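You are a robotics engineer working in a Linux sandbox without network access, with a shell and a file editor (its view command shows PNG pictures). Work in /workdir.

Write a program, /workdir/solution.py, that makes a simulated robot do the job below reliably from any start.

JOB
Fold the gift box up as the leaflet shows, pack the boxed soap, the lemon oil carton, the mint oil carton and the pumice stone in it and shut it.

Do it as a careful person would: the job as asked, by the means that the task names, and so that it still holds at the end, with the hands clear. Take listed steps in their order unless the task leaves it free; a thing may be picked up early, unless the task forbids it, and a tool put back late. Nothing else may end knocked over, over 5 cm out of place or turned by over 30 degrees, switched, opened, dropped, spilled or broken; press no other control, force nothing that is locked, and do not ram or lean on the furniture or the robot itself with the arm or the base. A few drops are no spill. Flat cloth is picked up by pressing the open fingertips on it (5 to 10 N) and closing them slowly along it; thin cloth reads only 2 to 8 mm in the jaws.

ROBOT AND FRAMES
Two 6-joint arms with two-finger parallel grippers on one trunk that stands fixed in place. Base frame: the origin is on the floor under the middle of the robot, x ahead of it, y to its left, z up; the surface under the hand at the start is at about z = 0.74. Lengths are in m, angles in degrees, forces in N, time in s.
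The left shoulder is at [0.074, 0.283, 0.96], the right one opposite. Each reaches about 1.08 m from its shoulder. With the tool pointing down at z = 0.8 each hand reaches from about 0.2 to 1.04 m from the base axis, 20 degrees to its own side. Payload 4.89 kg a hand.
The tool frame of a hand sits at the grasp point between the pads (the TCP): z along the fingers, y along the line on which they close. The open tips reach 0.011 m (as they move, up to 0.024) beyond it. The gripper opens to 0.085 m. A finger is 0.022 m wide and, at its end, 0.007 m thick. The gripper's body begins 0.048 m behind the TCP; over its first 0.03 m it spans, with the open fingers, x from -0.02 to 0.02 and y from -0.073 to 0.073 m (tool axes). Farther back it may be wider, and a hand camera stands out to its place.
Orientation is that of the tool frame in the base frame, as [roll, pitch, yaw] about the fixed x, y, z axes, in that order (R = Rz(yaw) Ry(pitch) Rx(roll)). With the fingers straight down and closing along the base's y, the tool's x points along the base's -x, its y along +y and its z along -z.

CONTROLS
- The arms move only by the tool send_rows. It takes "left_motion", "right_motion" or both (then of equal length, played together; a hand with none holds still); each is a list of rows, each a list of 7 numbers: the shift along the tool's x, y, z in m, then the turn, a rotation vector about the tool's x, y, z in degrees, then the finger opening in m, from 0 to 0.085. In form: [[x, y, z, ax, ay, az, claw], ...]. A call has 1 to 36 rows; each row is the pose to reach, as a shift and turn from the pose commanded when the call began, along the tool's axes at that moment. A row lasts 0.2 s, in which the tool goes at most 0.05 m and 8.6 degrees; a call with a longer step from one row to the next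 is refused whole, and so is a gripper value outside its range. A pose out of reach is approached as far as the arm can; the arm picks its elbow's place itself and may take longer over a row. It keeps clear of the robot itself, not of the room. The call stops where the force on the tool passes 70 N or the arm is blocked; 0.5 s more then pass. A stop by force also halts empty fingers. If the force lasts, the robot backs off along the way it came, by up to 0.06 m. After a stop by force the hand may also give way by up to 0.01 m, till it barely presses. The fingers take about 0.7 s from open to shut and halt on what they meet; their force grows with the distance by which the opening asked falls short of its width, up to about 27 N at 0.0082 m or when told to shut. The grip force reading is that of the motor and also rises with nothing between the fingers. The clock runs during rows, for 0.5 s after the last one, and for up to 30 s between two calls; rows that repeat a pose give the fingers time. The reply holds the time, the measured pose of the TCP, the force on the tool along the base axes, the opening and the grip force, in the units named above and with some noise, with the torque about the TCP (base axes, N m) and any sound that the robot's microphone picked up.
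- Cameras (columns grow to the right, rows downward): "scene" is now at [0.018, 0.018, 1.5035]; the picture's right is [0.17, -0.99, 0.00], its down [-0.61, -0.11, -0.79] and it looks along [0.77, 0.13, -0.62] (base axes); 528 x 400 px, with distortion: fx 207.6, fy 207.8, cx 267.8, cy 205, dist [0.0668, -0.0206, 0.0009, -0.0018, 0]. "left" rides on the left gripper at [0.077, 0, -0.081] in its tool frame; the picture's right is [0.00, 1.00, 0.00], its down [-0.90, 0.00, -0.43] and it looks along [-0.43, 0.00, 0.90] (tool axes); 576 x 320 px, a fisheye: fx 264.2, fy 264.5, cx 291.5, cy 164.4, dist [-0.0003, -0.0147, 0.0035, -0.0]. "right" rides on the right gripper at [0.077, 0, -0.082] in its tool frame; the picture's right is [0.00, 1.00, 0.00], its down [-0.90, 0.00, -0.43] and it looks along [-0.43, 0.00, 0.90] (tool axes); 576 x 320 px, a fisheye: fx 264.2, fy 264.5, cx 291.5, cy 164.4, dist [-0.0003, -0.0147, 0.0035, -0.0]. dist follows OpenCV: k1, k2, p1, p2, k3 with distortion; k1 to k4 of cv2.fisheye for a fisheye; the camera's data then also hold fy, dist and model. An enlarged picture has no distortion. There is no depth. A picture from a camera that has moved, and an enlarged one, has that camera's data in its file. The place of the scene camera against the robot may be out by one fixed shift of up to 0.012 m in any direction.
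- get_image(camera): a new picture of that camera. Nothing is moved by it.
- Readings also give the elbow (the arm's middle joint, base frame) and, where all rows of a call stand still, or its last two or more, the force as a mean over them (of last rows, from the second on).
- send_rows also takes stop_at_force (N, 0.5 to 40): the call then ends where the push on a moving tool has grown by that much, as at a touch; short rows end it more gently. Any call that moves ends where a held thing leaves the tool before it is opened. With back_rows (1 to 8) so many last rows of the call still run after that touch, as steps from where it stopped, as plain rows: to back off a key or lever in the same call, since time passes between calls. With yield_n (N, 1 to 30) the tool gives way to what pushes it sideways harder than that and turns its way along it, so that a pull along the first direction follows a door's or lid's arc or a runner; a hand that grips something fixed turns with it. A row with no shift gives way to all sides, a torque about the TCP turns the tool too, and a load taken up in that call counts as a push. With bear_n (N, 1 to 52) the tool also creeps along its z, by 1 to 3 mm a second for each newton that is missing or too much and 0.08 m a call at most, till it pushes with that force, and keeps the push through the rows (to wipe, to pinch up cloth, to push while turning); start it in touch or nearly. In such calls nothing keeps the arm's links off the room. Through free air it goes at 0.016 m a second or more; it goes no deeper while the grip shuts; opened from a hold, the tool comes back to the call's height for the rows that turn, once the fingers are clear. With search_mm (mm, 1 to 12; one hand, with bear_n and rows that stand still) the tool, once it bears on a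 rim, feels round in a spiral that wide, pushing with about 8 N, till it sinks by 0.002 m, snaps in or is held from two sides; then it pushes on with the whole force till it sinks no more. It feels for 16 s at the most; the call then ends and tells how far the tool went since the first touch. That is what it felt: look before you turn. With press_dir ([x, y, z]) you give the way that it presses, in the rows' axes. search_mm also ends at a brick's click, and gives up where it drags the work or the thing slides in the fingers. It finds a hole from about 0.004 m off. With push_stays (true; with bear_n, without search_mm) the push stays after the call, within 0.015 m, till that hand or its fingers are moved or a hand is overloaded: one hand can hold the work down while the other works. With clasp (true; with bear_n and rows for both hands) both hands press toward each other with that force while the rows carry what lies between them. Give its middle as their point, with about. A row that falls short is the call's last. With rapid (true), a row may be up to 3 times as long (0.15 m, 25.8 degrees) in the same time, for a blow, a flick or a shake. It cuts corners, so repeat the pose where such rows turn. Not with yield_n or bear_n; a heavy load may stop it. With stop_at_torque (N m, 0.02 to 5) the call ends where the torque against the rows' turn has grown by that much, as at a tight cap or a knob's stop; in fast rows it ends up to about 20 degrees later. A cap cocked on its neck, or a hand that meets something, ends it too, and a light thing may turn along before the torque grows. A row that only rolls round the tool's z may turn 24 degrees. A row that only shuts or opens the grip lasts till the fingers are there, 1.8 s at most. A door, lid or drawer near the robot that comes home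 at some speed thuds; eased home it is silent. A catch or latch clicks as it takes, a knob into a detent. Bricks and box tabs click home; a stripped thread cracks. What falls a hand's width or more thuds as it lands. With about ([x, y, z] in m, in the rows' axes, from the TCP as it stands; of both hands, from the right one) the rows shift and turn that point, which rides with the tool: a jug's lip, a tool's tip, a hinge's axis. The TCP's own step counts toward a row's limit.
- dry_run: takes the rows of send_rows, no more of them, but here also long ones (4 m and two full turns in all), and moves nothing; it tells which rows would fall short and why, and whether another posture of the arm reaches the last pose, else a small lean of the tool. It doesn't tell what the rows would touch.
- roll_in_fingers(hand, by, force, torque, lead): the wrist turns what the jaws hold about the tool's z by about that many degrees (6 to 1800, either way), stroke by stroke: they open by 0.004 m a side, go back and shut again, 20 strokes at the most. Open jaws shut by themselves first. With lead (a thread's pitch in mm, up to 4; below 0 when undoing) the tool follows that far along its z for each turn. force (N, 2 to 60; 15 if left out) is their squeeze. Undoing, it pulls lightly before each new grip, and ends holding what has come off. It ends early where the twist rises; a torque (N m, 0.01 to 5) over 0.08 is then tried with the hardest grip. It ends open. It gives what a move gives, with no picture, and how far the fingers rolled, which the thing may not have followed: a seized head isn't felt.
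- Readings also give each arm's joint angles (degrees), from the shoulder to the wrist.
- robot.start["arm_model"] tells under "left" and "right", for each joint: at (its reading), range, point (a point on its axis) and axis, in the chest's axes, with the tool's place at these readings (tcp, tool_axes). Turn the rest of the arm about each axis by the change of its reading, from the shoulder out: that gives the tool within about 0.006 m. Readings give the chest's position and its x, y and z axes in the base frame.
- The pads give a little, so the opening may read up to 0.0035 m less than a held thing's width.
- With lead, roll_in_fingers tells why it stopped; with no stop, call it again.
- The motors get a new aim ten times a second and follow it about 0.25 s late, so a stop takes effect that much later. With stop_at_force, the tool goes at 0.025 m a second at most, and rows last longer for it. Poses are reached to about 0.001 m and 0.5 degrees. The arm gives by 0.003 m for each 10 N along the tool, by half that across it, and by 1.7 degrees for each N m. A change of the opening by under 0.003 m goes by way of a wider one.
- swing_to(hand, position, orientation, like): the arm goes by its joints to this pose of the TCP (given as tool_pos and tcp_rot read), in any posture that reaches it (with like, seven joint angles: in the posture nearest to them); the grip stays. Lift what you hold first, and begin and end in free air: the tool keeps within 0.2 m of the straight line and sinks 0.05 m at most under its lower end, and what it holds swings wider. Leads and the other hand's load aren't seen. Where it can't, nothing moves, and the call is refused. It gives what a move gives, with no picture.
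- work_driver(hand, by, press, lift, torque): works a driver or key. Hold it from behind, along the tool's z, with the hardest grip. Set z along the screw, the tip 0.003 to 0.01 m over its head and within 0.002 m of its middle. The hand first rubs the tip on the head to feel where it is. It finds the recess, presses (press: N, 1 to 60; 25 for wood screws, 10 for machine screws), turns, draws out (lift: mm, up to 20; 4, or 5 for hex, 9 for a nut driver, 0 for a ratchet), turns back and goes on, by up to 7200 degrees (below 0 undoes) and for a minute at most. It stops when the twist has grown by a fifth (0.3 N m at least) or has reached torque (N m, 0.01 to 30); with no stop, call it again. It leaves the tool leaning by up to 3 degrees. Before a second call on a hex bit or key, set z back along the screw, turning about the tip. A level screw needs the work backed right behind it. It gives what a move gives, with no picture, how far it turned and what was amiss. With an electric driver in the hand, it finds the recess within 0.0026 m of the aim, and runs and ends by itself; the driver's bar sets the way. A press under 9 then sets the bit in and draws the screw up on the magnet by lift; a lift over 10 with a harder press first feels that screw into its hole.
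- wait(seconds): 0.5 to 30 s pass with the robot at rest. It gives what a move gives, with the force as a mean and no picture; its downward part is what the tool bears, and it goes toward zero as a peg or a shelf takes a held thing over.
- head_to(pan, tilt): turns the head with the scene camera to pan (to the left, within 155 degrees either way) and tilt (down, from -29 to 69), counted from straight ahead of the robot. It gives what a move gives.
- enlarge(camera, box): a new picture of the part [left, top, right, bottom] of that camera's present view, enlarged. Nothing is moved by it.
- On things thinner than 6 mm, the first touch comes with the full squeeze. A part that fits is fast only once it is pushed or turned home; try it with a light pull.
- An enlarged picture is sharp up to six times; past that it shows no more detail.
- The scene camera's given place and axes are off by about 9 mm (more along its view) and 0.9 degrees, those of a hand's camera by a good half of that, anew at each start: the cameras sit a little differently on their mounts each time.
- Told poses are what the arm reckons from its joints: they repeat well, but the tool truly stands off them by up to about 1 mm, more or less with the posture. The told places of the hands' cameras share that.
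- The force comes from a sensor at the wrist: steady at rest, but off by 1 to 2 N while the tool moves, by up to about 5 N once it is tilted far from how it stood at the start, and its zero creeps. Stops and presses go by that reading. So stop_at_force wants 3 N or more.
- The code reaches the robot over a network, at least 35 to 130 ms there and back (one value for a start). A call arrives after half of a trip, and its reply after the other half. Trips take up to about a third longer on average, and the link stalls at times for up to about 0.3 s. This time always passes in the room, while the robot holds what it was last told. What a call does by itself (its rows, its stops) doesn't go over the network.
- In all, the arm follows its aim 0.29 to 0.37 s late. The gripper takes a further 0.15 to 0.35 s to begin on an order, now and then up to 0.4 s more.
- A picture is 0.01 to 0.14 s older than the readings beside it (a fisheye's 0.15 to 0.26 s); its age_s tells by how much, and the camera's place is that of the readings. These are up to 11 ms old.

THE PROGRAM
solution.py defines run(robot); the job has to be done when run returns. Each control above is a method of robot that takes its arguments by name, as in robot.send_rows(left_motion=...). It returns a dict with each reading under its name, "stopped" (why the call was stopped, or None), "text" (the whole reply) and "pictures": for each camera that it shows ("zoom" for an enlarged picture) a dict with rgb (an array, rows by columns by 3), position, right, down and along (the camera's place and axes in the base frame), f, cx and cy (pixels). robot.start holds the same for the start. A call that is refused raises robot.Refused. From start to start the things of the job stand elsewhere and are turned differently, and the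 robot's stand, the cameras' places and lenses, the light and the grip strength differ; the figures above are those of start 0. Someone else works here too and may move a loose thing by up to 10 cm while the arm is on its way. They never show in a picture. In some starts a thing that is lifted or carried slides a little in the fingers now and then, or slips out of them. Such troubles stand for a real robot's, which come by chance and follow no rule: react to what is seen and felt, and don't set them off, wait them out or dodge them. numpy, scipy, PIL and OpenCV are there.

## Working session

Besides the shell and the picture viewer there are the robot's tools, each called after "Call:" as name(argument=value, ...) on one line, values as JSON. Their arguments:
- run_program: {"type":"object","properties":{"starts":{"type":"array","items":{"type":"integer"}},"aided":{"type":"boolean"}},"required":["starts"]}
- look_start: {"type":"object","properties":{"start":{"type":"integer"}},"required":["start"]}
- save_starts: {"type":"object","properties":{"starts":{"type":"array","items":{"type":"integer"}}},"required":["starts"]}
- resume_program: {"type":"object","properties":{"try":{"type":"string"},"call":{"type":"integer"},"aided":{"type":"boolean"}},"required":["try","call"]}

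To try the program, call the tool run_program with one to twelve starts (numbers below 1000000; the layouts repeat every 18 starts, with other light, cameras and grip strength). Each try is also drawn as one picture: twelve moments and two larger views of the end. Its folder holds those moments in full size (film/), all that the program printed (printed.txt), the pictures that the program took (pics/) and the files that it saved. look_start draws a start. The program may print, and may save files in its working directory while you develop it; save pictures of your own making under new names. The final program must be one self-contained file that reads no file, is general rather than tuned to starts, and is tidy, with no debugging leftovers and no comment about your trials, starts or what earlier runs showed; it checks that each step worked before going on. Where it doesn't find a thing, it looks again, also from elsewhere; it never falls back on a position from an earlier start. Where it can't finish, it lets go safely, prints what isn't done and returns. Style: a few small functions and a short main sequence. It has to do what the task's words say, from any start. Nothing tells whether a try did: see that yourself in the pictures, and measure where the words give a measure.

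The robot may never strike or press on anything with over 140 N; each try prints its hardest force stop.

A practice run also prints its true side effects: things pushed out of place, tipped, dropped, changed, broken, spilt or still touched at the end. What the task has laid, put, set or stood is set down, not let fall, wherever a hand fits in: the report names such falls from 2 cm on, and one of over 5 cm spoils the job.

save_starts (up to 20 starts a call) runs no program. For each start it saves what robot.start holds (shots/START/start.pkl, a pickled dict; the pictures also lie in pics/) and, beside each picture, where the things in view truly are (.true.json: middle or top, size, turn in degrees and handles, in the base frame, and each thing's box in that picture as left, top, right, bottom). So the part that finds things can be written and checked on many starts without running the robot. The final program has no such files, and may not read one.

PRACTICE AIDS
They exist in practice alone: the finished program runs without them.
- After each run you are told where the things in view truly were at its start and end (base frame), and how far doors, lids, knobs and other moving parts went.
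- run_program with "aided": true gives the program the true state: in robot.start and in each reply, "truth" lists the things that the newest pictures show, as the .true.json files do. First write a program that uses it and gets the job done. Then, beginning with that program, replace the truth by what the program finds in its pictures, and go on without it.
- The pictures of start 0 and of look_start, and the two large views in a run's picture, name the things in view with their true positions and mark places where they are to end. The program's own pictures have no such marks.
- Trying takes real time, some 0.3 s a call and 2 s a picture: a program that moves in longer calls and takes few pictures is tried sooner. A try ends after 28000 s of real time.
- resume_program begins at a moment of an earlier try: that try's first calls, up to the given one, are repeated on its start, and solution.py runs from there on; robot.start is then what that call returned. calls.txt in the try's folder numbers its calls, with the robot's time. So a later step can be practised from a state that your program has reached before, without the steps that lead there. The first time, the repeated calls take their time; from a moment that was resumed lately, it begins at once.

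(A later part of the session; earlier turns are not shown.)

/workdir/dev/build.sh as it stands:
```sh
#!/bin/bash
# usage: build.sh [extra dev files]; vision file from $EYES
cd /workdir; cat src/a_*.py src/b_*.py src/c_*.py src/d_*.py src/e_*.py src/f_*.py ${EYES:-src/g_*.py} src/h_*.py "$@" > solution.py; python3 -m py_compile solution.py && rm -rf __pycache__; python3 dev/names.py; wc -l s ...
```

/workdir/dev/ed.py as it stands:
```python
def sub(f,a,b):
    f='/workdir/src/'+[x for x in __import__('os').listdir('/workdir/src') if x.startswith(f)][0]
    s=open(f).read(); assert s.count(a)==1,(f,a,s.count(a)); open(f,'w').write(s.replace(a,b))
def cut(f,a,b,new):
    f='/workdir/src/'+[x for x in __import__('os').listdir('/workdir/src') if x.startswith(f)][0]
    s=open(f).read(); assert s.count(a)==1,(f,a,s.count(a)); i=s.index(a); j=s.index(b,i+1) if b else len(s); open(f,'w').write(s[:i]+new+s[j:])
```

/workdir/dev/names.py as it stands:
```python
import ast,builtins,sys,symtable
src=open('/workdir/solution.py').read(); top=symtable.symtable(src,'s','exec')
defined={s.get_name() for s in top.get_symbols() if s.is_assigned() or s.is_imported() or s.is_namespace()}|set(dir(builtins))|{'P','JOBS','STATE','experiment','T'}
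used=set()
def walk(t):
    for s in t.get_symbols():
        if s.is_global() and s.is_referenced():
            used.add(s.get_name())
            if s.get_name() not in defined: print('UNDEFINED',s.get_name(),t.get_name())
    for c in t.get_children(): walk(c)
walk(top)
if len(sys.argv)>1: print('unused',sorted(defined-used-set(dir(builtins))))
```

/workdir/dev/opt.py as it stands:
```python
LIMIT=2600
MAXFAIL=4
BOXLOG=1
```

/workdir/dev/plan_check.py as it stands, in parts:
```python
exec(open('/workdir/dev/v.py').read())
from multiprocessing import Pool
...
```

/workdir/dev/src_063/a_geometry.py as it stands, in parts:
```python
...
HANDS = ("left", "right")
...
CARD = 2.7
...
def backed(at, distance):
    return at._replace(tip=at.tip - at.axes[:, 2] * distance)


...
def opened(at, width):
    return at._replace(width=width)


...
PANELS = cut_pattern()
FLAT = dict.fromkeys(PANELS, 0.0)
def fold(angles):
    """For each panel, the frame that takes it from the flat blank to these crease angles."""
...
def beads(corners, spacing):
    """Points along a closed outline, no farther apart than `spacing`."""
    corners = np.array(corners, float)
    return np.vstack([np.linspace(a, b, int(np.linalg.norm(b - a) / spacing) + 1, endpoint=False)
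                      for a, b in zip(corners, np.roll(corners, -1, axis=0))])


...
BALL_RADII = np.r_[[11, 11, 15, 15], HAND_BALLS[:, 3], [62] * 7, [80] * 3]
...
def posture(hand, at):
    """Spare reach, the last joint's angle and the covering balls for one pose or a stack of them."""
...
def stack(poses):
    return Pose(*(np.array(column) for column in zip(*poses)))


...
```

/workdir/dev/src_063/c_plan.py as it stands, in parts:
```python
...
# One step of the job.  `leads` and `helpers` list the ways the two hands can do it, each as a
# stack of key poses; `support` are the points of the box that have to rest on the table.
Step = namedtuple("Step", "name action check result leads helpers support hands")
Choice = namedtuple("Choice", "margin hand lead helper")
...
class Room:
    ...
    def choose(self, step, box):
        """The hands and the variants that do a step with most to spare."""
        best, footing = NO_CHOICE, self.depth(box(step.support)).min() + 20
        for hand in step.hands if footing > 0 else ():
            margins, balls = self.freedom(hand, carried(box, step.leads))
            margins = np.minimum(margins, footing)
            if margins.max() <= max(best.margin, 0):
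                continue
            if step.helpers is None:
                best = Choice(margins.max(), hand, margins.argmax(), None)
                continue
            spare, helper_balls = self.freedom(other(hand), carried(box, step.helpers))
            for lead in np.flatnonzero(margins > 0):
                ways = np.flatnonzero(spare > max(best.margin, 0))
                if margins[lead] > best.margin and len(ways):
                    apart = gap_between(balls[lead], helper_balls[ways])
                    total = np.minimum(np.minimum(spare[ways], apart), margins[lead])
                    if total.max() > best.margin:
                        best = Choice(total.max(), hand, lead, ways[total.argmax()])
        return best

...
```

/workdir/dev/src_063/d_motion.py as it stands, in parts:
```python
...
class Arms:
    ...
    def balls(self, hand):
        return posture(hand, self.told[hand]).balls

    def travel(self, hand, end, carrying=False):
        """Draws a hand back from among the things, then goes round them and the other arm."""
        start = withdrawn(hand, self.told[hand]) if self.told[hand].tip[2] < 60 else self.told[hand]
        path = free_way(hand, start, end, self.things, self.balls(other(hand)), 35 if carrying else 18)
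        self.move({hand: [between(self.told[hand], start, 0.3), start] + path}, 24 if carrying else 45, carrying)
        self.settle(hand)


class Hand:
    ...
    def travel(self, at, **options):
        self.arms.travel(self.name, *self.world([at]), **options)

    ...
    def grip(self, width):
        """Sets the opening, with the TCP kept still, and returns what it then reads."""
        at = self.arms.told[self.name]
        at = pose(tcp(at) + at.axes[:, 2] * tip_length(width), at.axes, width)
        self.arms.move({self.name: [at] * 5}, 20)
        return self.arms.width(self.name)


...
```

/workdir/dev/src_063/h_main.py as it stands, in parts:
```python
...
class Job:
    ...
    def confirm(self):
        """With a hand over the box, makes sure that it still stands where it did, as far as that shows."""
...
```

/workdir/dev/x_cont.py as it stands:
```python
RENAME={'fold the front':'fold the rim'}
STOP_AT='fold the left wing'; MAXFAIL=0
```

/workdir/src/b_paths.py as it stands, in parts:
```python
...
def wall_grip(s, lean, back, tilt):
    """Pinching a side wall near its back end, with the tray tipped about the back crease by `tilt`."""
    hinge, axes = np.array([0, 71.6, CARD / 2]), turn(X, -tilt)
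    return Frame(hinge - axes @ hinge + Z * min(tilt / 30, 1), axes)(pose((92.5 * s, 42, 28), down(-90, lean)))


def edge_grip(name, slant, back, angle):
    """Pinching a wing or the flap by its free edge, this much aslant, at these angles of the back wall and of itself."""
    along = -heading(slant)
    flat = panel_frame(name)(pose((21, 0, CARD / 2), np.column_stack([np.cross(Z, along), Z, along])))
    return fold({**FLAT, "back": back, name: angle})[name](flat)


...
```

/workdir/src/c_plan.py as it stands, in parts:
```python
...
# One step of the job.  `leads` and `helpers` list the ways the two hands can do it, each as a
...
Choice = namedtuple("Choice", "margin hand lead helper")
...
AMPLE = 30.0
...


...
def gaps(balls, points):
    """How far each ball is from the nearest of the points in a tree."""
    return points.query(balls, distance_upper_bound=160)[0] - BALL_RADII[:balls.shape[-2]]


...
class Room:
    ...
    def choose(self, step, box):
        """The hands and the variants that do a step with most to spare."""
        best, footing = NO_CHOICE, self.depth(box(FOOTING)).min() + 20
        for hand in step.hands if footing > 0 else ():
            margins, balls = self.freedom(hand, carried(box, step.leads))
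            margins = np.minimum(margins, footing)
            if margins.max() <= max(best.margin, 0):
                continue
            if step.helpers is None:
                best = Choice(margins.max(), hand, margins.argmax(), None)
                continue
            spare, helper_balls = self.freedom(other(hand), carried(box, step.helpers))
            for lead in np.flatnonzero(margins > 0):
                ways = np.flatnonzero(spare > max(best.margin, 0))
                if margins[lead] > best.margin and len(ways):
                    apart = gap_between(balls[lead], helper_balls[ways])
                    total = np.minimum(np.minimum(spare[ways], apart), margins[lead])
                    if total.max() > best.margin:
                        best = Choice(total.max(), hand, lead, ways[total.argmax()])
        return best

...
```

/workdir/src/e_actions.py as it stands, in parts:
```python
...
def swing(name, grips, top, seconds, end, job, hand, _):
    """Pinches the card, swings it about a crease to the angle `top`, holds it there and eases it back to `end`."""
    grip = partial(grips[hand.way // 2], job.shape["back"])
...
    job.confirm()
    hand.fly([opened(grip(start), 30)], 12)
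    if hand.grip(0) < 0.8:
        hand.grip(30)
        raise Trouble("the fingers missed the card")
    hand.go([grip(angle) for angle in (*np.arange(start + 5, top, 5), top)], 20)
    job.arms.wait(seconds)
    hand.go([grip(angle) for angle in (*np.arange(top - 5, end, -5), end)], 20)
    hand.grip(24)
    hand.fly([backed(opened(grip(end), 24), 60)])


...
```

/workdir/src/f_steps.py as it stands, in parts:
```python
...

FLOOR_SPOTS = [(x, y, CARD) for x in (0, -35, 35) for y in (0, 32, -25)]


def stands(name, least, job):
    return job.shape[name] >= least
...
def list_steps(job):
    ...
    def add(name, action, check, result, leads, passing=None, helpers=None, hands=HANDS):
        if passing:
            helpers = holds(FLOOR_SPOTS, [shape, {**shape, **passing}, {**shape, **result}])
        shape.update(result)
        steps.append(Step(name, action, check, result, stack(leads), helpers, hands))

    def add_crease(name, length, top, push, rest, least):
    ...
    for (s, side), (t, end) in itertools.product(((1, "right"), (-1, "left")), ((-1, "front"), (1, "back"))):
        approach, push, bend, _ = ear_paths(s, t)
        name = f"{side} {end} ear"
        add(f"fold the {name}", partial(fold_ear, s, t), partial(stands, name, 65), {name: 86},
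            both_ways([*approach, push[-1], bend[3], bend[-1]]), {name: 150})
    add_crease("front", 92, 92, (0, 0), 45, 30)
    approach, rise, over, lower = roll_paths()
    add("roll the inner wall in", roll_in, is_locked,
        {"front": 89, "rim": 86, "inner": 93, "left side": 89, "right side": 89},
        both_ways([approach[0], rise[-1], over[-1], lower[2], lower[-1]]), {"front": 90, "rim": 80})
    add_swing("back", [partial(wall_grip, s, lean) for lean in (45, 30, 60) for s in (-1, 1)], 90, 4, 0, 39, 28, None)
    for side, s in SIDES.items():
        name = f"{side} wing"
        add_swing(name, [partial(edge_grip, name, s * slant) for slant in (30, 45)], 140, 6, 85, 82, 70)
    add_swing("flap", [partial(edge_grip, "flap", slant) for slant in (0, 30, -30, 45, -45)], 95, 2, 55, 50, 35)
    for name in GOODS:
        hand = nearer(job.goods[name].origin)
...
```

```bash
cd /workdir && python3 - <<'E'
exec(open('/workdir/dev/ed.py').read())
sub('c','''# stack of key poses.
Step = namedtuple("Step", "name action check result leads helpers hands")''','''# stack of key poses; `support` are the points of the box that have to rest on the table.
Step = namedtuple("Step", "name action check result leads helpers support hands")''')
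sub('c','FOOTING = np.array([(x, y, 0) for x in (-80, 80) for y in (-66, 66)], float)\n','')
sub('c','box(FOOTING)','box(step.support)')
sub('f','''stack(leads), helpers, hands))''','''stack(leads), helpers,
                          BACK_SUPPORT if list(result) == ["back"] else FLOOR_SUPPORT, hands))''')
sub('f','''for y in (0, 32, -25)]
''','''for y in (0, 32, -25)]
FLOOR_SUPPORT = np.array([(x, y, 0) for x in (-80, 80) for y in (-66, 66)], float)
BACK_SUPPORT = np.vstack([FLOOR_SUPPORT, [(-80, 120, 0), (80, 120, 0)]])
''')
E
sed -n 1,12p src/f_steps.py; python3 - <<'E'
exec(open('/workdir/dev/v.py').read())
tray={**FLAT,'front':89,'rim':86,'inner':93,'left side':89,'right side':89,**{f'{s} {e} ear':88 for s in HANDS for e in ('front','back')}}
def dense(shape,skip):
    fr=fold(shape); P=[]
    for n,p in PANELS.items():
        if n==skip: continue
        b=beads([(x,y,CARD/2) for x,y in p.outline],4); m=b.mean(0)
        P+= [fr[n](m+k*(b-m)) for k in np.linspace(0,1,20)]
    return cKDTree(np.vstack(P))
for name,sl in (('right wing',30),('right wing',45),('left wing',-30),('flap',0),('flap',45)):
    for a in ((0,90,130,140) if 'wing' in name else (0,60,95)):
        sh={**tray,'back':39,name:a}
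        if name=='flap': sh.update({'left wing':82,'right wing':82})
        g=edge_grip(name,sl,39,a); b=posture('left',g).balls
        print(name,sl,a,g.tip,-g.axes[:,2].round(2)*100,round(np.linalg.det(g.axes),2),gaps(b[:14],dense(sh,name)).round())
for t in (0,45,90):
    g=wall_grip(1,45,0,t); print(t,g.tip,-g.axes[:,2]*100,g.axes[:,1],(posture('left',g).balls[:14,2]-BALL_RADII[:14]).round())
E
```

```text
# ---------------------------------------------------------------- the steps of the job

FLOOR_SPOTS = [(x, y, CARD) for x in (0, -35, 35) for y in (0, 32, -25)]
FLOOR_SUPPORT = np.array([(x, y, 0) for x in (-80, 80) for y in (-66, 66)], float)
BACK_SUPPORT = np.vstack([FLOOR_SUPPORT, [(-80, 120, 0), (80, 120, 0)]])


def stands(name, least, job):
    return job.shape[name] >= least

right wing 30 0 [108.  164.4  76.5] [87. 39. 31.] 1.0 [ 20.  20.  33.  33.  54.  68.  68.  80.  inf  inf 125. 127.  67.  inf]
right wing 30 90 [ 87.  151.2  92.8] [  0. -16.  99.] 1.0 [ 20.  20.  33.  32.  54.  59.  68.  80. 116.  inf 112. 127.  64.  inf]
right wing 30 130 [ 73.5 154.3  89. ] [-56.  -3.  83.] 1.0 [ 14.  11.  26.  16.  35.  12.  66.  52.  79. 107.  90.  93.  42.  inf]
right wing 30 140 [ 70.9 155.9  87. ] [-66.   4.  75.] 1.0 [10.  7. 21.  9. 25. -3. 61. 37. 59. 83. 71. 76. 31. inf]
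right wing 45 0 [108.  164.4  76.5] [71. 55. 44.] 1.0 [ 18.  18.  28.  28.  43.  58.  58.  65. 102.  inf 125. 120.  51.  inf]
right wing 45 90 [ 87.  151.2  92.8] [ 0. 10. 99.] 1.0 [ 18.  18.  28.  27.  43.  47.  58.  63.  93.  inf 125. 120.  42.  inf]
right wing 45 130 [ 73.5 154.3  89. ] [-45.  21.  87.] 1.0 [12. 10. 23. 12. 27.  3. 57. 38. 62. 93. 90. 88. 24. inf]
right wing 45 140 [ 70.9 155.9  87. ] [-54.  26.  80.] 1.0 [  9.   6.  18.   6.  19. -11.  54.  25.  46.  75.  71.  72.  16.  inf]
left wing -30 0 [-108.   164.4   76.5] [-87.  39.  31.] 1.0 [ 20.  20.  33.  33.  54.  68.  68.  80.  inf  inf  66.  84. 101.  inf]
left wing -30 90 [-87.  151.2  92.8] [ -0. -16.  99.] 1.0 [ 20.  20.  33.  32.  54.  59.  68.  80. 116.  inf  52.  77. 101.  inf]
left wing -30 130 [-73.5 154.3  89. ] [56. -3. 83.] 1.0 [ 14.  11.  26.  16.  35.  12.  66.  52.  79. 107.  36.  54.  71.  inf]
left wing -30 140 [-70.9 155.9  87. ] [66.  4. 75.] 1.0 [10.  7. 21.  9. 25. -3. 61. 37. 59. 83. 28. 43. 55. inf]
flap 0 0 [  0.  224.6 125.3] [ 0. 78. 63.] 1.0 [ 21.  21.  37.  37.  63.  77.  77.  95.  inf  inf  98. 115.  95.  inf]
flap 0 60 [  0.  205.  132.8] [  0. -16.  99.] 1.0 [ 21.  21.  37.  37.  63.  77.  77.  95.  inf  inf  86. 108.  95.  inf]
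flap 0 95 [  0.  193.7 127.2] [  0. -69.  72.] 1.0 [21. 21. 37. 35. 63. 64. 77. 95. inf inf 65. 89. 76. inf]
flap 45 0 [  0.  224.6 125.3] [-71.  55.  44.] 1.0 [ 18.  18.  28.  28.  43.  58.  58.  62.  93.  inf 125. 120.  40.  inf]
flap 45 60 [  0.  205.  132.8] [-71. -11.  70.] 1.0 [ 18.  18.  28.  28.  43.  42.  58.  51.  79.  inf 125. 117.  32.  inf]
flap 45 95 [  0.  193.7 127.2] [-71. -49.  51.] 1.0 [ 18.  18.  28.  26.  32.  28.  56.  29.  58.  97. 113.  98.   8.  inf]
0 [92.5 42.  28. ] [ -0.  -70.7  70.7] [-1. -0. -0.] [ 25.  25.  34.  34.  50.  54.  54.  69.  98. 128.  19.  53. 100. 154.]
45 [92.5 69.5 42.1] [ -0.  -0. 100.] [-1. -0.  0.] [ 42.  42.  57.  57.  84.  89.  89. 116. 158. 203. 119. 136. 116. 246.]
90 [92.5 98.2 31.9] [-0.  70.7 70.7] [-1. -0.  0.] [ 29.  29.  38.  38.  54.  58.  58.  73. 102. 132. 136. 131.  50. 158.]
```

```bash
cd /workdir && python3 - <<'E'
exec(open('/workdir/dev/ed.py').read())
sub('e','''    start = 0 if name == "back" else job.shape[name]
    hand.travel(backed(opened(grip(start), 30), 60))
    job.confirm()
''','''    start = 0 if name == "back" else job.shape[name]
    hand.travel(backed(opened(grip(start), 30), 60))
    if name == "back":
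        job.confirm()
''')
E
printf 'LIMIT=1900\nMAXFAIL=2\nBOXLOG=1\n' > dev/opt.py; dev/build.sh dev/opt.py dev/trace.py
```

```text
1861 solution.py
```

Call:
run_program(starts=[40,38,49,35,29,39], aided=true)

```text
start 40: the program ran to its end; ended at 951 s after 339 calls; force stops 0; side effects: none; picture: runs/064_start40/film.png
truly, at the start (base frame, m): gift box middle [0.765, 0.321, 0.741], turned 30.0 degrees; boxed soap middle [0.977, -0.168, 0.762], turned -123.0 degrees; gift box inside top [0.764, 0.322, 0.743], turned 30.0 degrees; lemon oil carton middle [0.885, -0.099, 0.764], turned -43.0 degrees; mint oil carton middle [0.828, -0.174, 0.764], turned -32.0 degrees; pumice stone middle [0.911, -0.256, 0.76], turned -47.0 degrees; gift box left side middle [0.666, 0.265, 0.741], turned to 0.0 degrees (shut 90.0, open 0.0); gift box left front ear middle [0.714, 0.182, 0.741], turned to -0.0 degrees (shut 90.0, open 0.0); gift box left back ear middle [0.621, 0.345, 0.741], turned to 0.0 degrees (shut 90.0, open 0.0); goods board middle [0.899, -0.172, 0.744], turned -127.0 degrees; gift box left lid wing middle [0.584, 0.43, 0.741], turned to 0.0 degrees (shut 90.0, open 0.0); gift box front wall middle [0.811, 0.24, 0.741], turned to -0.0 degrees (shut 90.0, open 0.0); gift box back wall middle [0.718, 0.402, 0.741], turned to -0.0 degrees (shut 90.0, open 0.0); gift box wall top middle [0.823, 0.218, 0.741], turned to -0.0 degrees (shut 90.0, open 0.0); gift box inner wall middle [0.835, 0.197, 0.741], turned to 0.0 degrees (shut 90.0, open 0.0)
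truly, at the end (base frame, m): gift box middle [0.785, 0.023, 0.741], turned 31.0 degrees; boxed soap middle [0.766, -0.014, 0.756], turned -149.0 degrees; gift box inside top [0.785, 0.024, 0.743], turned 31.0 degrees; lemon oil carton middle [0.733, 0.034, 0.758], turned 31.0 degrees; mint oil carton middle [0.801, 0.076, 0.758], turned -148.0 degrees; pumice stone middle [0.833, 0.03, 0.754], turned 35.0 degrees; gift box lid flap middle [0.717, 0.138, 0.915], turned to 49.6 degrees (shut 90.0, open 0.0); gift box lid middle [0.724, 0.127, 0.837], turned to 23.0 degrees (shut 90.0, open 0.0); gift box right lid wing middle [0.808, 0.16, 0.845], turned to 81.4 degrees (shut 90.0, open 0.0); gift box left lid wing middle [0.652, 0.069, 0.844], turned to 73.6 degrees (shut 90.0, open 0.0); gift box left side middle [0.706, -0.024, 0.763], turned to 88.7 degrees (shut 90.0, open 0.0); gift box back wall middle [0.742, 0.097, 0.758], turned to 48.5 degrees (shut 90.0, open 0.0); gift box wall top middle [0.82, -0.036, 0.785], turned to 84.0 degrees (shut 90.0, open 0.0); gift box right back ear middle [0.808, 0.118, 0.763], turned to 85.5 degrees (shut 90.0, open 0.0); goods board middle [0.899, -0.172, 0.744], turned -127.0 degrees; gift box front wall middle [0.822, -0.039, 0.763], turned to 89.3 degrees (shut 90.0, open 0.0)
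truly, parts that move: gift box left side turns from 90 (shut) to 0 (open) degrees: 0 at the start, 0 to 155.3 on the way, 88.7 at the end; gift box left front ear turns from 90 (shut) to 0 (open) degrees: -0 at the start, -61 to 144.7 on the way, 89.8 at the end; gift box left back ear turns from 90 (shut) to 0 (open) degrees: 0 at the start, -61 to 147.4 on the way, 85.4 at the end; gift box left lid wing turns from 90 (shut) to 0 (open) degrees: 0 at the start, -0.2 to 139.2 on the way, 73.6 at the end; gift box front wall turns from 90 (shut) to 0 (open) degrees: -0 at the start, -0 to 90.8 on the way, 89.3 at the end; gift box back wall turns from 90 (shut) to 0 (open) degrees: -0 at the start, -0 to 90.7 on the way, 48.5 at the end; gift box wall top turns from 90 (shut) to 0 (open) degrees: -0 at the start, -0 to 97.8 on the way, 84 at the end; gift box inner wall turns from 90 (shut) to 0 (open) degrees: 0 at the start, 0 to 108.2 on the way, 95 at the end
Stopped: the box is not to be made out.  Not done: shut the box, press the lid home
last: shut the box real 1563

start 38: the program ran to its end; ended at 729 s after 249 calls; force stops 0; side effects: none; picture: runs/064_start38/film.png
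truly, at the start (base frame, m): gift box middle [0.789, 0.129, 0.741], turned 40.0 degrees; boxed soap middle [0.781, -0.24, 0.762], turned 92.0 degrees; gift box inside top [0.788, 0.13, 0.743], turned 40.0 degrees; lemon oil carton middle [0.896, -0.244, 0.764], turned 172.0 degrees; mint oil carton middle [0.899, -0.149, 0.764], turned -177.0 degrees; pumice stone middle [0.785, -0.13, 0.76], turned 168.0 degrees; gift box left lid wing middle [0.592, 0.204, 0.741], turned to 0.0 degrees (shut 90.0, open 0.0); gift box left back ear middle [0.643, 0.127, 0.741], turned to 0.0 degrees (shut 90.0, open 0.0); goods board middle [0.843, -0.192, 0.744], turned 88.0 degrees; gift box lid middle [0.673, 0.268, 0.741], turned to -0.0 degrees (shut 90.0, open 0.0); gift box lid flap middle [0.619, 0.332, 0.741], turned to 0.0 degrees (shut 90.0, open 0.0); gift box back wall middle [0.729, 0.2, 0.741], turned to -0.0 degrees (shut 90.0, open 0.0); gift box left side middle [0.702, 0.056, 0.741], turned to 0.0 degrees (shut 90.0, open 0.0); gift box left front ear middle [0.763, -0.017, 0.741], turned to -0.0 degrees (shut 90.0, open 0.0); gift box right lid wing middle [0.75, 0.336, 0.741], turned to 0.0 degrees (shut 90.0, open 0.0); gift box right back ear middle [0.816, 0.272, 0.741], turned to 0.0 degrees (shut 90.0, open 0.0)
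truly, at the end (base frame, m): gift box middle [0.712, 0.179, 0.741], turned 119.0 degrees; boxed soap middle [0.781, -0.24, 0.762], turned 92.0 degrees; gift box inside top [0.71, 0.178, 0.743], turned 119.0 degrees; lemon oil carton middle [0.896, -0.244, 0.764], turned 172.0 degrees; mint oil carton middle [0.899, -0.149, 0.764], turned -177.0 degrees; pumice stone middle [0.785, -0.13, 0.76], turned 168.0 degrees; gift box wall top middle [0.771, 0.213, 0.785], turned to 86.3 degrees (shut 90.0, open 0.0); gift box right side middle [0.666, 0.259, 0.763], turned to 88.9 degrees (shut 90.0, open 0.0); gift box inner wall middle [0.768, 0.211, 0.764], turned to 92.7 degrees (shut 90.0, open 0.0); gift box right front ear middle [0.739, 0.269, 0.764], turned to 89.5 degrees (shut 90.0, open 0.0); gift box right back ear middle [0.617, 0.203, 0.763], turned to 84.1 degrees (shut 90.0, open 0.0); gift box front wall middle [0.774, 0.215, 0.763], turned to 89.3 degrees (shut 90.0, open 0.0); gift box back wall middle [0.634, 0.136, 0.755], turned to 37.6 degrees (shut 90.0, open 0.0); gift box left front ear middle [0.803, 0.157, 0.763], turned to 89.5 degrees (shut 90.0, open 0.0); gift box left back ear middle [0.684, 0.086, 0.763], turned to 85.6 degrees (shut 90.0, open 0.0); gift box left side middle [0.757, 0.1, 0.763], turned to 90.1 degrees (shut 90.0, open 0.0)
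truly, parts that move: gift box left lid wing turns from 90 (shut) to 0 (open) degrees: 0 at the start, -0.5 to 140.1 on the way, 82.2 at the end; gift box left back ear turns from 90 (shut) to 0 (open) degrees: 0 at the start, -57 to 146.2 on the way, 85.6 at the end; gift box lid turns from 90 (shut) to 0 (open) degrees: -0 at the start, -0.7 to 4.6 on the way, -0.4 at the end; gift box lid flap turns from 90 (shut) to 0 (open) degrees: 0 at the start, 0 to 0 on the way, -0 at the end; gift box back wall turns from 90 (shut) to 0 (open) degrees: -0 at the start, -0 to 85.7 on the way, 37.6 at the end; gift box left side turns from 90 (shut) to 0 (open) degrees: 0 at the start, 0 to 154.2 on the way, 90.1 at the end; gift box left front ear turns from 90 (shut) to 0 (open) degrees: -0 at the start, -57 to 150.3 on the way, 89.5 at the end; gift box right lid wing turns from 90 (shut) to 0 (open) degrees: 0 at the start, 0 to 0.1 on the way, 0.1 at the end
fold the right wing: a pose was out of reach
fold the right wing: a pose was out of reach
fold the right wing: a pose was out of reach
last: fold the right wing real 1310

start 49: the program ran to its end; ended at 980 s after 370 calls; force stops 0; side effects: none; picture: runs/064_start49/film.png
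truly, at the start (base frame, m): gift box middle [0.739, 0.205, 0.741], turned -79.0 degrees; boxed soap middle [0.951, -0.003, 0.762], turned -88.0 degrees; gift box inside top [0.74, 0.205, 0.743], turned -79.0 degrees; lemon oil carton middle [0.837, 0.001, 0.764], turned -8.0 degrees; mint oil carton middle [0.833, -0.094, 0.764], turned 3.0 degrees; pumice stone middle [0.948, -0.113, 0.76], turned -12.0 degrees; gift box front wall middle [0.647, 0.187, 0.741], turned to -0.0 degrees (shut 90.0, open 0.0); gift box left front ear middle [0.624, 0.298, 0.741], turned to -0.0 degrees (shut 90.0, open 0.0); gift box left side middle [0.717, 0.316, 0.741], turned to 0.0 degrees (shut 90.0, open 0.0); gift box wall top middle [0.623, 0.183, 0.741], turned to -0.0 degrees (shut 90.0, open 0.0); gift box inner wall middle [0.599, 0.178, 0.741], turned to -0.0 degrees (shut 90.0, open 0.0); gift box left back ear middle [0.808, 0.333, 0.741], turned to 0.0 degrees (shut 90.0, open 0.0); gift box back wall middle [0.83, 0.222, 0.741], turned to -0.0 degrees (shut 90.0, open 0.0); gift box right front ear middle [0.666, 0.076, 0.741], turned to -0.0 degrees (shut 90.0, open 0.0); gift box right side middle [0.76, 0.094, 0.741], turned to 0.0 degrees (shut 90.0, open 0.0); gift box right back ear middle [0.851, 0.111, 0.741], turned to 0.0 degrees (shut 90.0, open 0.0)
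truly, at the end (base frame, m): gift box middle [0.731, 0.131, 0.741], turned 29.0 degrees; boxed soap middle [0.709, 0.095, 0.756], turned 29.0 degrees; gift box inside top [0.73, 0.132, 0.743], turned 29.0 degrees; lemon oil carton middle [0.676, 0.144, 0.758], turned -151.0 degrees; mint oil carton middle [0.749, 0.184, 0.758], turned 29.0 degrees; pumice stone middle [0.776, 0.134, 0.754], turned 26.0 degrees; gift box lid flap middle [0.665, 0.25, 0.915], turned to 42.9 degrees (shut 90.0, open 0.0); gift box lid middle [0.672, 0.237, 0.837], turned to 22.5 degrees (shut 90.0, open 0.0); gift box left lid wing middle [0.6, 0.181, 0.844], turned to 78.0 degrees (shut 90.0, open 0.0); gift box right lid wing middle [0.758, 0.269, 0.844], turned to 77.9 degrees (shut 90.0, open 0.0); gift box wall top middle [0.764, 0.071, 0.785], turned to 85.5 degrees (shut 90.0, open 0.0); gift box left side middle [0.651, 0.086, 0.763], turned to 89.1 degrees (shut 90.0, open 0.0); gift box front wall middle [0.766, 0.068, 0.763], turned to 89.3 degrees (shut 90.0, open 0.0); gift box inner wall middle [0.762, 0.074, 0.764], turned to 93.5 degrees (shut 90.0, open 0.0); goods board middle [0.89, -0.051, 0.744], turned -92.0 degrees; gift box back wall middle [0.689, 0.206, 0.758], turned to 48.4 degrees (shut 90.0, open 0.0)
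truly, parts that move: gift box front wall turns from 90 (shut) to 0 (open) degrees: -0 at the start, -0 to 90.8 on the way, 89.3 at the end; gift box left front ear turns from 90 (shut) to 0 (open) degrees: -0 at the start, -26.4 to 147.7 on the way, 89.5 at the end; gift box left side turns from 90 (shut) to 0 (open) degrees: 0 at the start, 0 to 145.5 on the way, 89.1 at the end; gift box wall top turns from 90 (shut) to 0 (open) degrees: -0 at the start, -0 to 98 on the way, 85.5 at the end; gift box inner wall turns from 90 (shut) to 0 (open) degrees: -0 at the start, -0 to 109.5 on the way, 93.5 at the end; gift box left back ear turns from 90 (shut) to 0 (open) degrees: 0 at the start, -26.4 to 146.3 on the way, 85.7 at the end; gift box back wall turns from 90 (shut) to 0 (open) degrees: -0 at the start, -0.1 to 90.7 on the way, 48.4 at the end; gift box right front ear turns from 90 (shut) to 0 (open) degrees: -0 at the start, -40.6 to 145.3 on the way, 89.5 at the end
Stopped: the box is not to be made out.  Not done: shut the box, press the lid home
last: shut the box real 1681

start 35: the program ran to its end; ended at 691 s after 246 calls; force stops 0; side effects: none; picture: runs/064_start35/film.png
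truly, at the start (base frame, m): gift box middle [0.741, 0.317, 0.741], turned 26.0 degrees; boxed soap middle [0.869, -0.082, 0.762], turned -106.0 degrees; gift box inside top [0.74, 0.318, 0.743], turned 26.0 degrees; lemon oil carton middle [0.76, -0.043, 0.764], turned -26.0 degrees; mint oil carton middle [0.728, -0.132, 0.764], turned -15.0 degrees; pumice stone middle [0.831, -0.185, 0.76], turned -30.0 degrees; gift box left side middle [0.639, 0.267, 0.741], turned to 0.0 degrees (shut 90.0, open 0.0); gift box left back ear middle [0.599, 0.351, 0.741], turned to 0.0 degrees (shut 90.0, open 0.0); gift box left front ear middle [0.681, 0.181, 0.741], turned to -0.0 degrees (shut 90.0, open 0.0); gift box back wall middle [0.7, 0.4, 0.741], turned to -0.0 degrees (shut 90.0, open 0.0); gift box left lid wing middle [0.568, 0.437, 0.741], turned to 0.0 degrees (shut 90.0, open 0.0); gift box front wall middle [0.782, 0.233, 0.741], turned to -0.0 degrees (shut 90.0, open 0.0); gift box lid middle [0.662, 0.48, 0.741], turned to -0.0 degrees (shut 90.0, open 0.0); gift box wall top middle [0.793, 0.21, 0.741], turned to -0.0 degrees (shut 90.0, open 0.0); gift box inner wall middle [0.803, 0.188, 0.741], turned to 0.0 degrees (shut 90.0, open 0.0); gift box right side middle [0.843, 0.366, 0.741], turned to 0.0 degrees (shut 90.0, open 0.0)
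truly, at the end (base frame, m): gift box middle [0.708, 0.174, 0.741], turned 120.0 degrees; boxed soap middle [0.869, -0.082, 0.762], turned -106.0 degrees; gift box inside top [0.707, 0.173, 0.743], turned 120.0 degrees; lemon oil carton middle [0.76, -0.043, 0.764], turned -26.0 degrees; mint oil carton middle [0.728, -0.132, 0.764], turned -15.0 degrees; pumice stone middle [0.831, -0.185, 0.76], turned -30.0 degrees; gift box back wall middle [0.631, 0.13, 0.755], turned to 37.4 degrees (shut 90.0, open 0.0); gift box right back ear middle [0.613, 0.197, 0.763], turned to 84.0 degrees (shut 90.0, open 0.0); gift box left back ear middle [0.681, 0.081, 0.763], turned to 85.2 degrees (shut 90.0, open 0.0); gift box right side middle [0.662, 0.254, 0.763], turned to 88.8 degrees (shut 90.0, open 0.0); gift box inner wall middle [0.764, 0.207, 0.764], turned to 94.4 degrees (shut 90.0, open 0.0); gift box wall top middle [0.767, 0.209, 0.785], turned to 84.6 degrees (shut 90.0, open 0.0); gift box front wall middle [0.77, 0.21, 0.763], turned to 89.3 degrees (shut 90.0, open 0.0); gift box left side middle [0.754, 0.095, 0.763], turned to 89.8 degrees (shut 90.0, open 0.0); gift box right front ear middle [0.735, 0.265, 0.764], turned to 89.5 degrees (shut 90.0, open 0.0); gift box left front ear middle [0.8, 0.153, 0.763], turned to 89.5 degrees (shut 90.0, open 0.0)
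truly, parts that move: gift box left side turns from 90 (shut) to 0 (open) degrees: 0 at the start, 0 to 147.5 on the way, 89.8 at the end; gift box left back ear turns from 90 (shut) to 0 (open) degrees: 0 at the start, -31.9 to 147.8 on the way, 85.2 at the end; gift box left front ear turns from 90 (shut) to 0 (open) degrees: -0 at the start, -31.9 to 148.5 on the way, 89.5 at the end; gift box back wall turns from 90 (shut) to 0 (open) degrees: -0 at the start, -0 to 86.7 on the way, 37.4 at the end; gift box left lid wing turns from 90 (shut) to 0 (open) degrees: 0 at the start, -0.6 to 140.1 on the way, 82.1 at the end; gift box front wall turns from 90 (shut) to 0 (open) degrees: -0 at the start, -0 to 90.8 on the way, 89.3 at the end; gift box lid turns from 90 (shut) to 0 (open) degrees: -0 at the start, -0.2 to 3.3 on the way, 0.3 at the end; gift box wall top turns from 90 (shut) to 0 (open) degrees: -0 at the start, -0 to 98.3 on the way, 84.6 at the end
fold the right wing: a pose was out of reach
fold the right wing: a pose was out of reach
fold the right wing: a pose was out of reach
last: fold the right wing real 1286

start 29: the program ran to its end; ended at 664 s after 255 calls; force stops 0; side effects: none; picture: runs/064_start29/film.png
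truly, at the start (base frame, m): gift box middle [0.743, 0.225, 0.741], turned -105.0 degrees; boxed soap middle [0.766, -0.197, 0.762], turned 109.0 degrees; gift box inside top [0.744, 0.225, 0.743], turned -105.0 degrees; lemon oil carton middle [0.877, -0.167, 0.764], turned -171.0 degrees; mint oil carton middle [0.852, -0.075, 0.764], turned -160.0 degrees; pumice stone middle [0.737, -0.091, 0.76], turned -175.0 degrees; gift box wall top middle [0.629, 0.257, 0.741], turned to -0.0 degrees (shut 90.0, open 0.0); gift box inner wall middle [0.605, 0.263, 0.741], turned to -0.0 degrees (shut 90.0, open 0.0); gift box front wall middle [0.653, 0.25, 0.741], turned to -0.0 degrees (shut 90.0, open 0.0); gift box left front ear middle [0.681, 0.359, 0.741], turned to -0.0 degrees (shut 90.0, open 0.0); gift box right front ear middle [0.621, 0.142, 0.741], turned to -0.0 degrees (shut 90.0, open 0.0); gift box left side middle [0.773, 0.334, 0.741], turned to 0.0 degrees (shut 90.0, open 0.0); gift box right side middle [0.712, 0.116, 0.741], turned to 0.0 degrees (shut 90.0, open 0.0); gift box back wall middle [0.832, 0.2, 0.741], turned to -0.0 degrees (shut 90.0, open 0.0); gift box left back ear middle [0.862, 0.309, 0.741], turned to 0.0 degrees (shut 90.0, open 0.0); gift box right back ear middle [0.802, 0.092, 0.741], turned to 0.0 degrees (shut 90.0, open 0.0)
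truly, at the end (base frame, m): gift box middle [0.746, 0.233, 0.741], turned 135.0 degrees; boxed soap middle [0.766, -0.197, 0.762], turned 109.0 degrees; gift box inside top [0.745, 0.232, 0.743], turned 135.0 degrees; lemon oil carton middle [0.877, -0.167, 0.764], turned -171.0 degrees; mint oil carton middle [0.852, -0.075, 0.764], turned -160.0 degrees; pumice stone middle [0.737, -0.091, 0.76], turned -175.0 degrees; gift box inner wall middle [0.791, 0.279, 0.764], turned to 94.6 degrees (shut 90.0, open 0.0); gift box wall top middle [0.794, 0.282, 0.785], turned to 84.4 degrees (shut 90.0, open 0.0); gift box front wall middle [0.796, 0.284, 0.763], turned to 89.3 degrees (shut 90.0, open 0.0); gift box right side middle [0.681, 0.297, 0.763], turned to 90.2 degrees (shut 90.0, open 0.0); gift box left front ear middle [0.84, 0.237, 0.763], turned to 89.5 degrees (shut 90.0, open 0.0); gift box left side middle [0.811, 0.169, 0.763], turned to 89.3 degrees (shut 90.0, open 0.0); gift box right back ear middle [0.649, 0.23, 0.763], turned to 85.7 degrees (shut 90.0, open 0.0); gift box back wall middle [0.684, 0.17, 0.755], turned to 37.8 degrees (shut 90.0, open 0.0); gift box left back ear middle [0.745, 0.136, 0.763], turned to 84.8 degrees (shut 90.0, open 0.0); gift box lid middle [0.635, 0.12, 0.808], turned to -0.6 degrees (shut 90.0, open 0.0)
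truly, parts that move: gift box wall top turns from 90 (shut) to 0 (open) degrees: -0 at the start, -0 to 97.3 on the way, 84.4 at the end; gift box inner wall turns from 90 (shut) to 0 (open) degrees: -0 at the start, -0 to 109.5 on the way, 94.6 at the end; gift box front wall turns from 90 (shut) to 0 (open) degrees: -0 at the start, -0 to 91 on the way, 89.3 at the end; gift box left front ear turns from 90 (shut) to 0 (open) degrees: -0 at the start, -28.7 to 146 on the way, 89.5 at the end; gift box right front ear turns from 90 (shut) to 0 (open) degrees: -0 at the start, -52.8 to 145.6 on the way, 89.5 at the end; gift box left side turns from 90 (shut) to 0 (open) degrees: 0 at the start, 0 to 146.8 on the way, 89.3 at the end; gift box right side turns from 90 (shut) to 0 (open) degrees: 0 at the start, 0 to 152.9 on the way, 90.2 at the end; gift box back wall turns from 90 (shut) to 0 (open) degrees: -0 at the start, -0.4 to 85.5 on the way, 37.8 at the end
fold the right wing: a pose was out of reach
fold the right wing: a pose was out of reach
fold the right wing: a pose was out of reach
last: fold the right wing real 1105

start 39: the program ran to its end; ended at 918 s after 359 calls; force stops 0; side effects: none; picture: runs/064_start39/film.png
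truly, at the start (base frame, m): gift box middle [0.826, 0.244, 0.741], turned 27.0 degrees; boxed soap middle [0.876, -0.166, 0.762], turned 161.0 degrees; gift box inside top [0.826, 0.245, 0.743], turned 27.0 degrees; lemon oil carton middle [0.922, -0.06, 0.764], turned -119.0 degrees; mint oil carton middle [0.835, -0.023, 0.764], turned -108.0 degrees; pumice stone middle [0.775, -0.122, 0.76], turned -123.0 degrees; gift box left back ear middle [0.684, 0.276, 0.741], turned to 0.0 degrees (shut 90.0, open 0.0); gift box left lid wing middle [0.652, 0.362, 0.741], turned to 0.0 degrees (shut 90.0, open 0.0); gift box left side middle [0.725, 0.193, 0.741], turned to 0.0 degrees (shut 90.0, open 0.0); gift box back wall middle [0.785, 0.327, 0.741], turned to -0.0 degrees (shut 90.0, open 0.0); gift box lid middle [0.745, 0.406, 0.741], turned to -0.0 degrees (shut 90.0, open 0.0); gift box lid flap middle [0.707, 0.48, 0.741], turned to 0.0 degrees (shut 90.0, open 0.0); gift box left front ear middle [0.768, 0.108, 0.741], turned to -0.0 degrees (shut 90.0, open 0.0); gift box front wall middle [0.868, 0.16, 0.741], turned to -0.0 degrees (shut 90.0, open 0.0); goods board middle [0.854, -0.091, 0.744], turned 157.0 degrees; gift box right lid wing middle [0.836, 0.454, 0.741], turned to 0.0 degrees (shut 90.0, open 0.0)
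truly, at the end (base frame, m): gift box middle [0.782, 0.225, 0.741], turned 135.0 degrees; boxed soap middle [0.819, 0.214, 0.756], turned 134.0 degrees; gift box inside top [0.781, 0.224, 0.743], turned 135.0 degrees; lemon oil carton middle [0.785, 0.174, 0.758], turned -45.0 degrees; mint oil carton middle [0.837, -0.016, 0.764], turned -108.0 degrees; pumice stone middle [0.775, -0.122, 0.76], turned -123.0 degrees; gift box left lid wing middle [0.733, 0.051, 0.816], turned to 82.1 degrees (shut 90.0, open 0.0); gift box lid flap middle [0.624, 0.07, 0.854], turned to 50.9 degrees (shut 90.0, open 0.0); goods board middle [0.854, -0.091, 0.744], turned 157.0 degrees; gift box lid middle [0.666, 0.11, 0.801], turned to -1.0 degrees (shut 90.0, open 0.0); gift box left back ear middle [0.779, 0.128, 0.763], turned to 84.8 degrees (shut 90.0, open 0.0); gift box right side middle [0.718, 0.29, 0.763], turned to 89.4 degrees (shut 90.0, open 0.0); gift box right lid wing middle [0.607, 0.179, 0.816], turned to 81.1 degrees (shut 90.0, open 0.0); gift box back wall middle [0.718, 0.162, 0.754], turned to 33.8 degrees (shut 90.0, open 0.0); gift box left side middle [0.846, 0.16, 0.763], turned to 89.9 degrees (shut 90.0, open 0.0); gift box right back ear middle [0.685, 0.224, 0.763], turned to 85.0 degrees (shut 90.0, open 0.0)
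truly, parts that move: gift box left back ear turns from 90 (shut) to 0 (open) degrees: 0 at the start, -39.8 to 146.3 on the way, 84.8 at the end; gift box left lid wing turns from 90 (shut) to 0 (open) degrees: 0 at the start, 0 to 140.1 on the way, 82.1 at the end; gift box left side turns from 90 (shut) to 0 (open) degrees: 0 at the start, 0 to 149.5 on the way, 89.9 at the end; gift box back wall turns from 90 (shut) to 0 (open) degrees: -0 at the start, -0 to 87.2 on the way, 33.8 at the end; gift box lid turns from 90 (shut) to 0 (open) degrees: -0 at the start, -2.9 to 2.1 on the way, -1 at the end; gift box lid flap turns from 90 (shut) to 0 (open) degrees: 0 at the start, 0 to 93.9 on the way, 50.9 at the end; gift box left front ear turns from 90 (shut) to 0 (open) degrees: -0 at the start, -39.9 to 144.8 on the way, 89.5 at the end; gift box front wall turns from 90 (shut) to 0 (open) degrees: -0 at the start, -0 to 90.8 on the way, 89.3 at the end
pack the lemon oil carton: the box is no longer where it stood
pack the mint oil carton: the box is no longer where it stood
pack the mint oil carton: the box is no longer where it stood
last: pack the mint oil carton real 1524
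```

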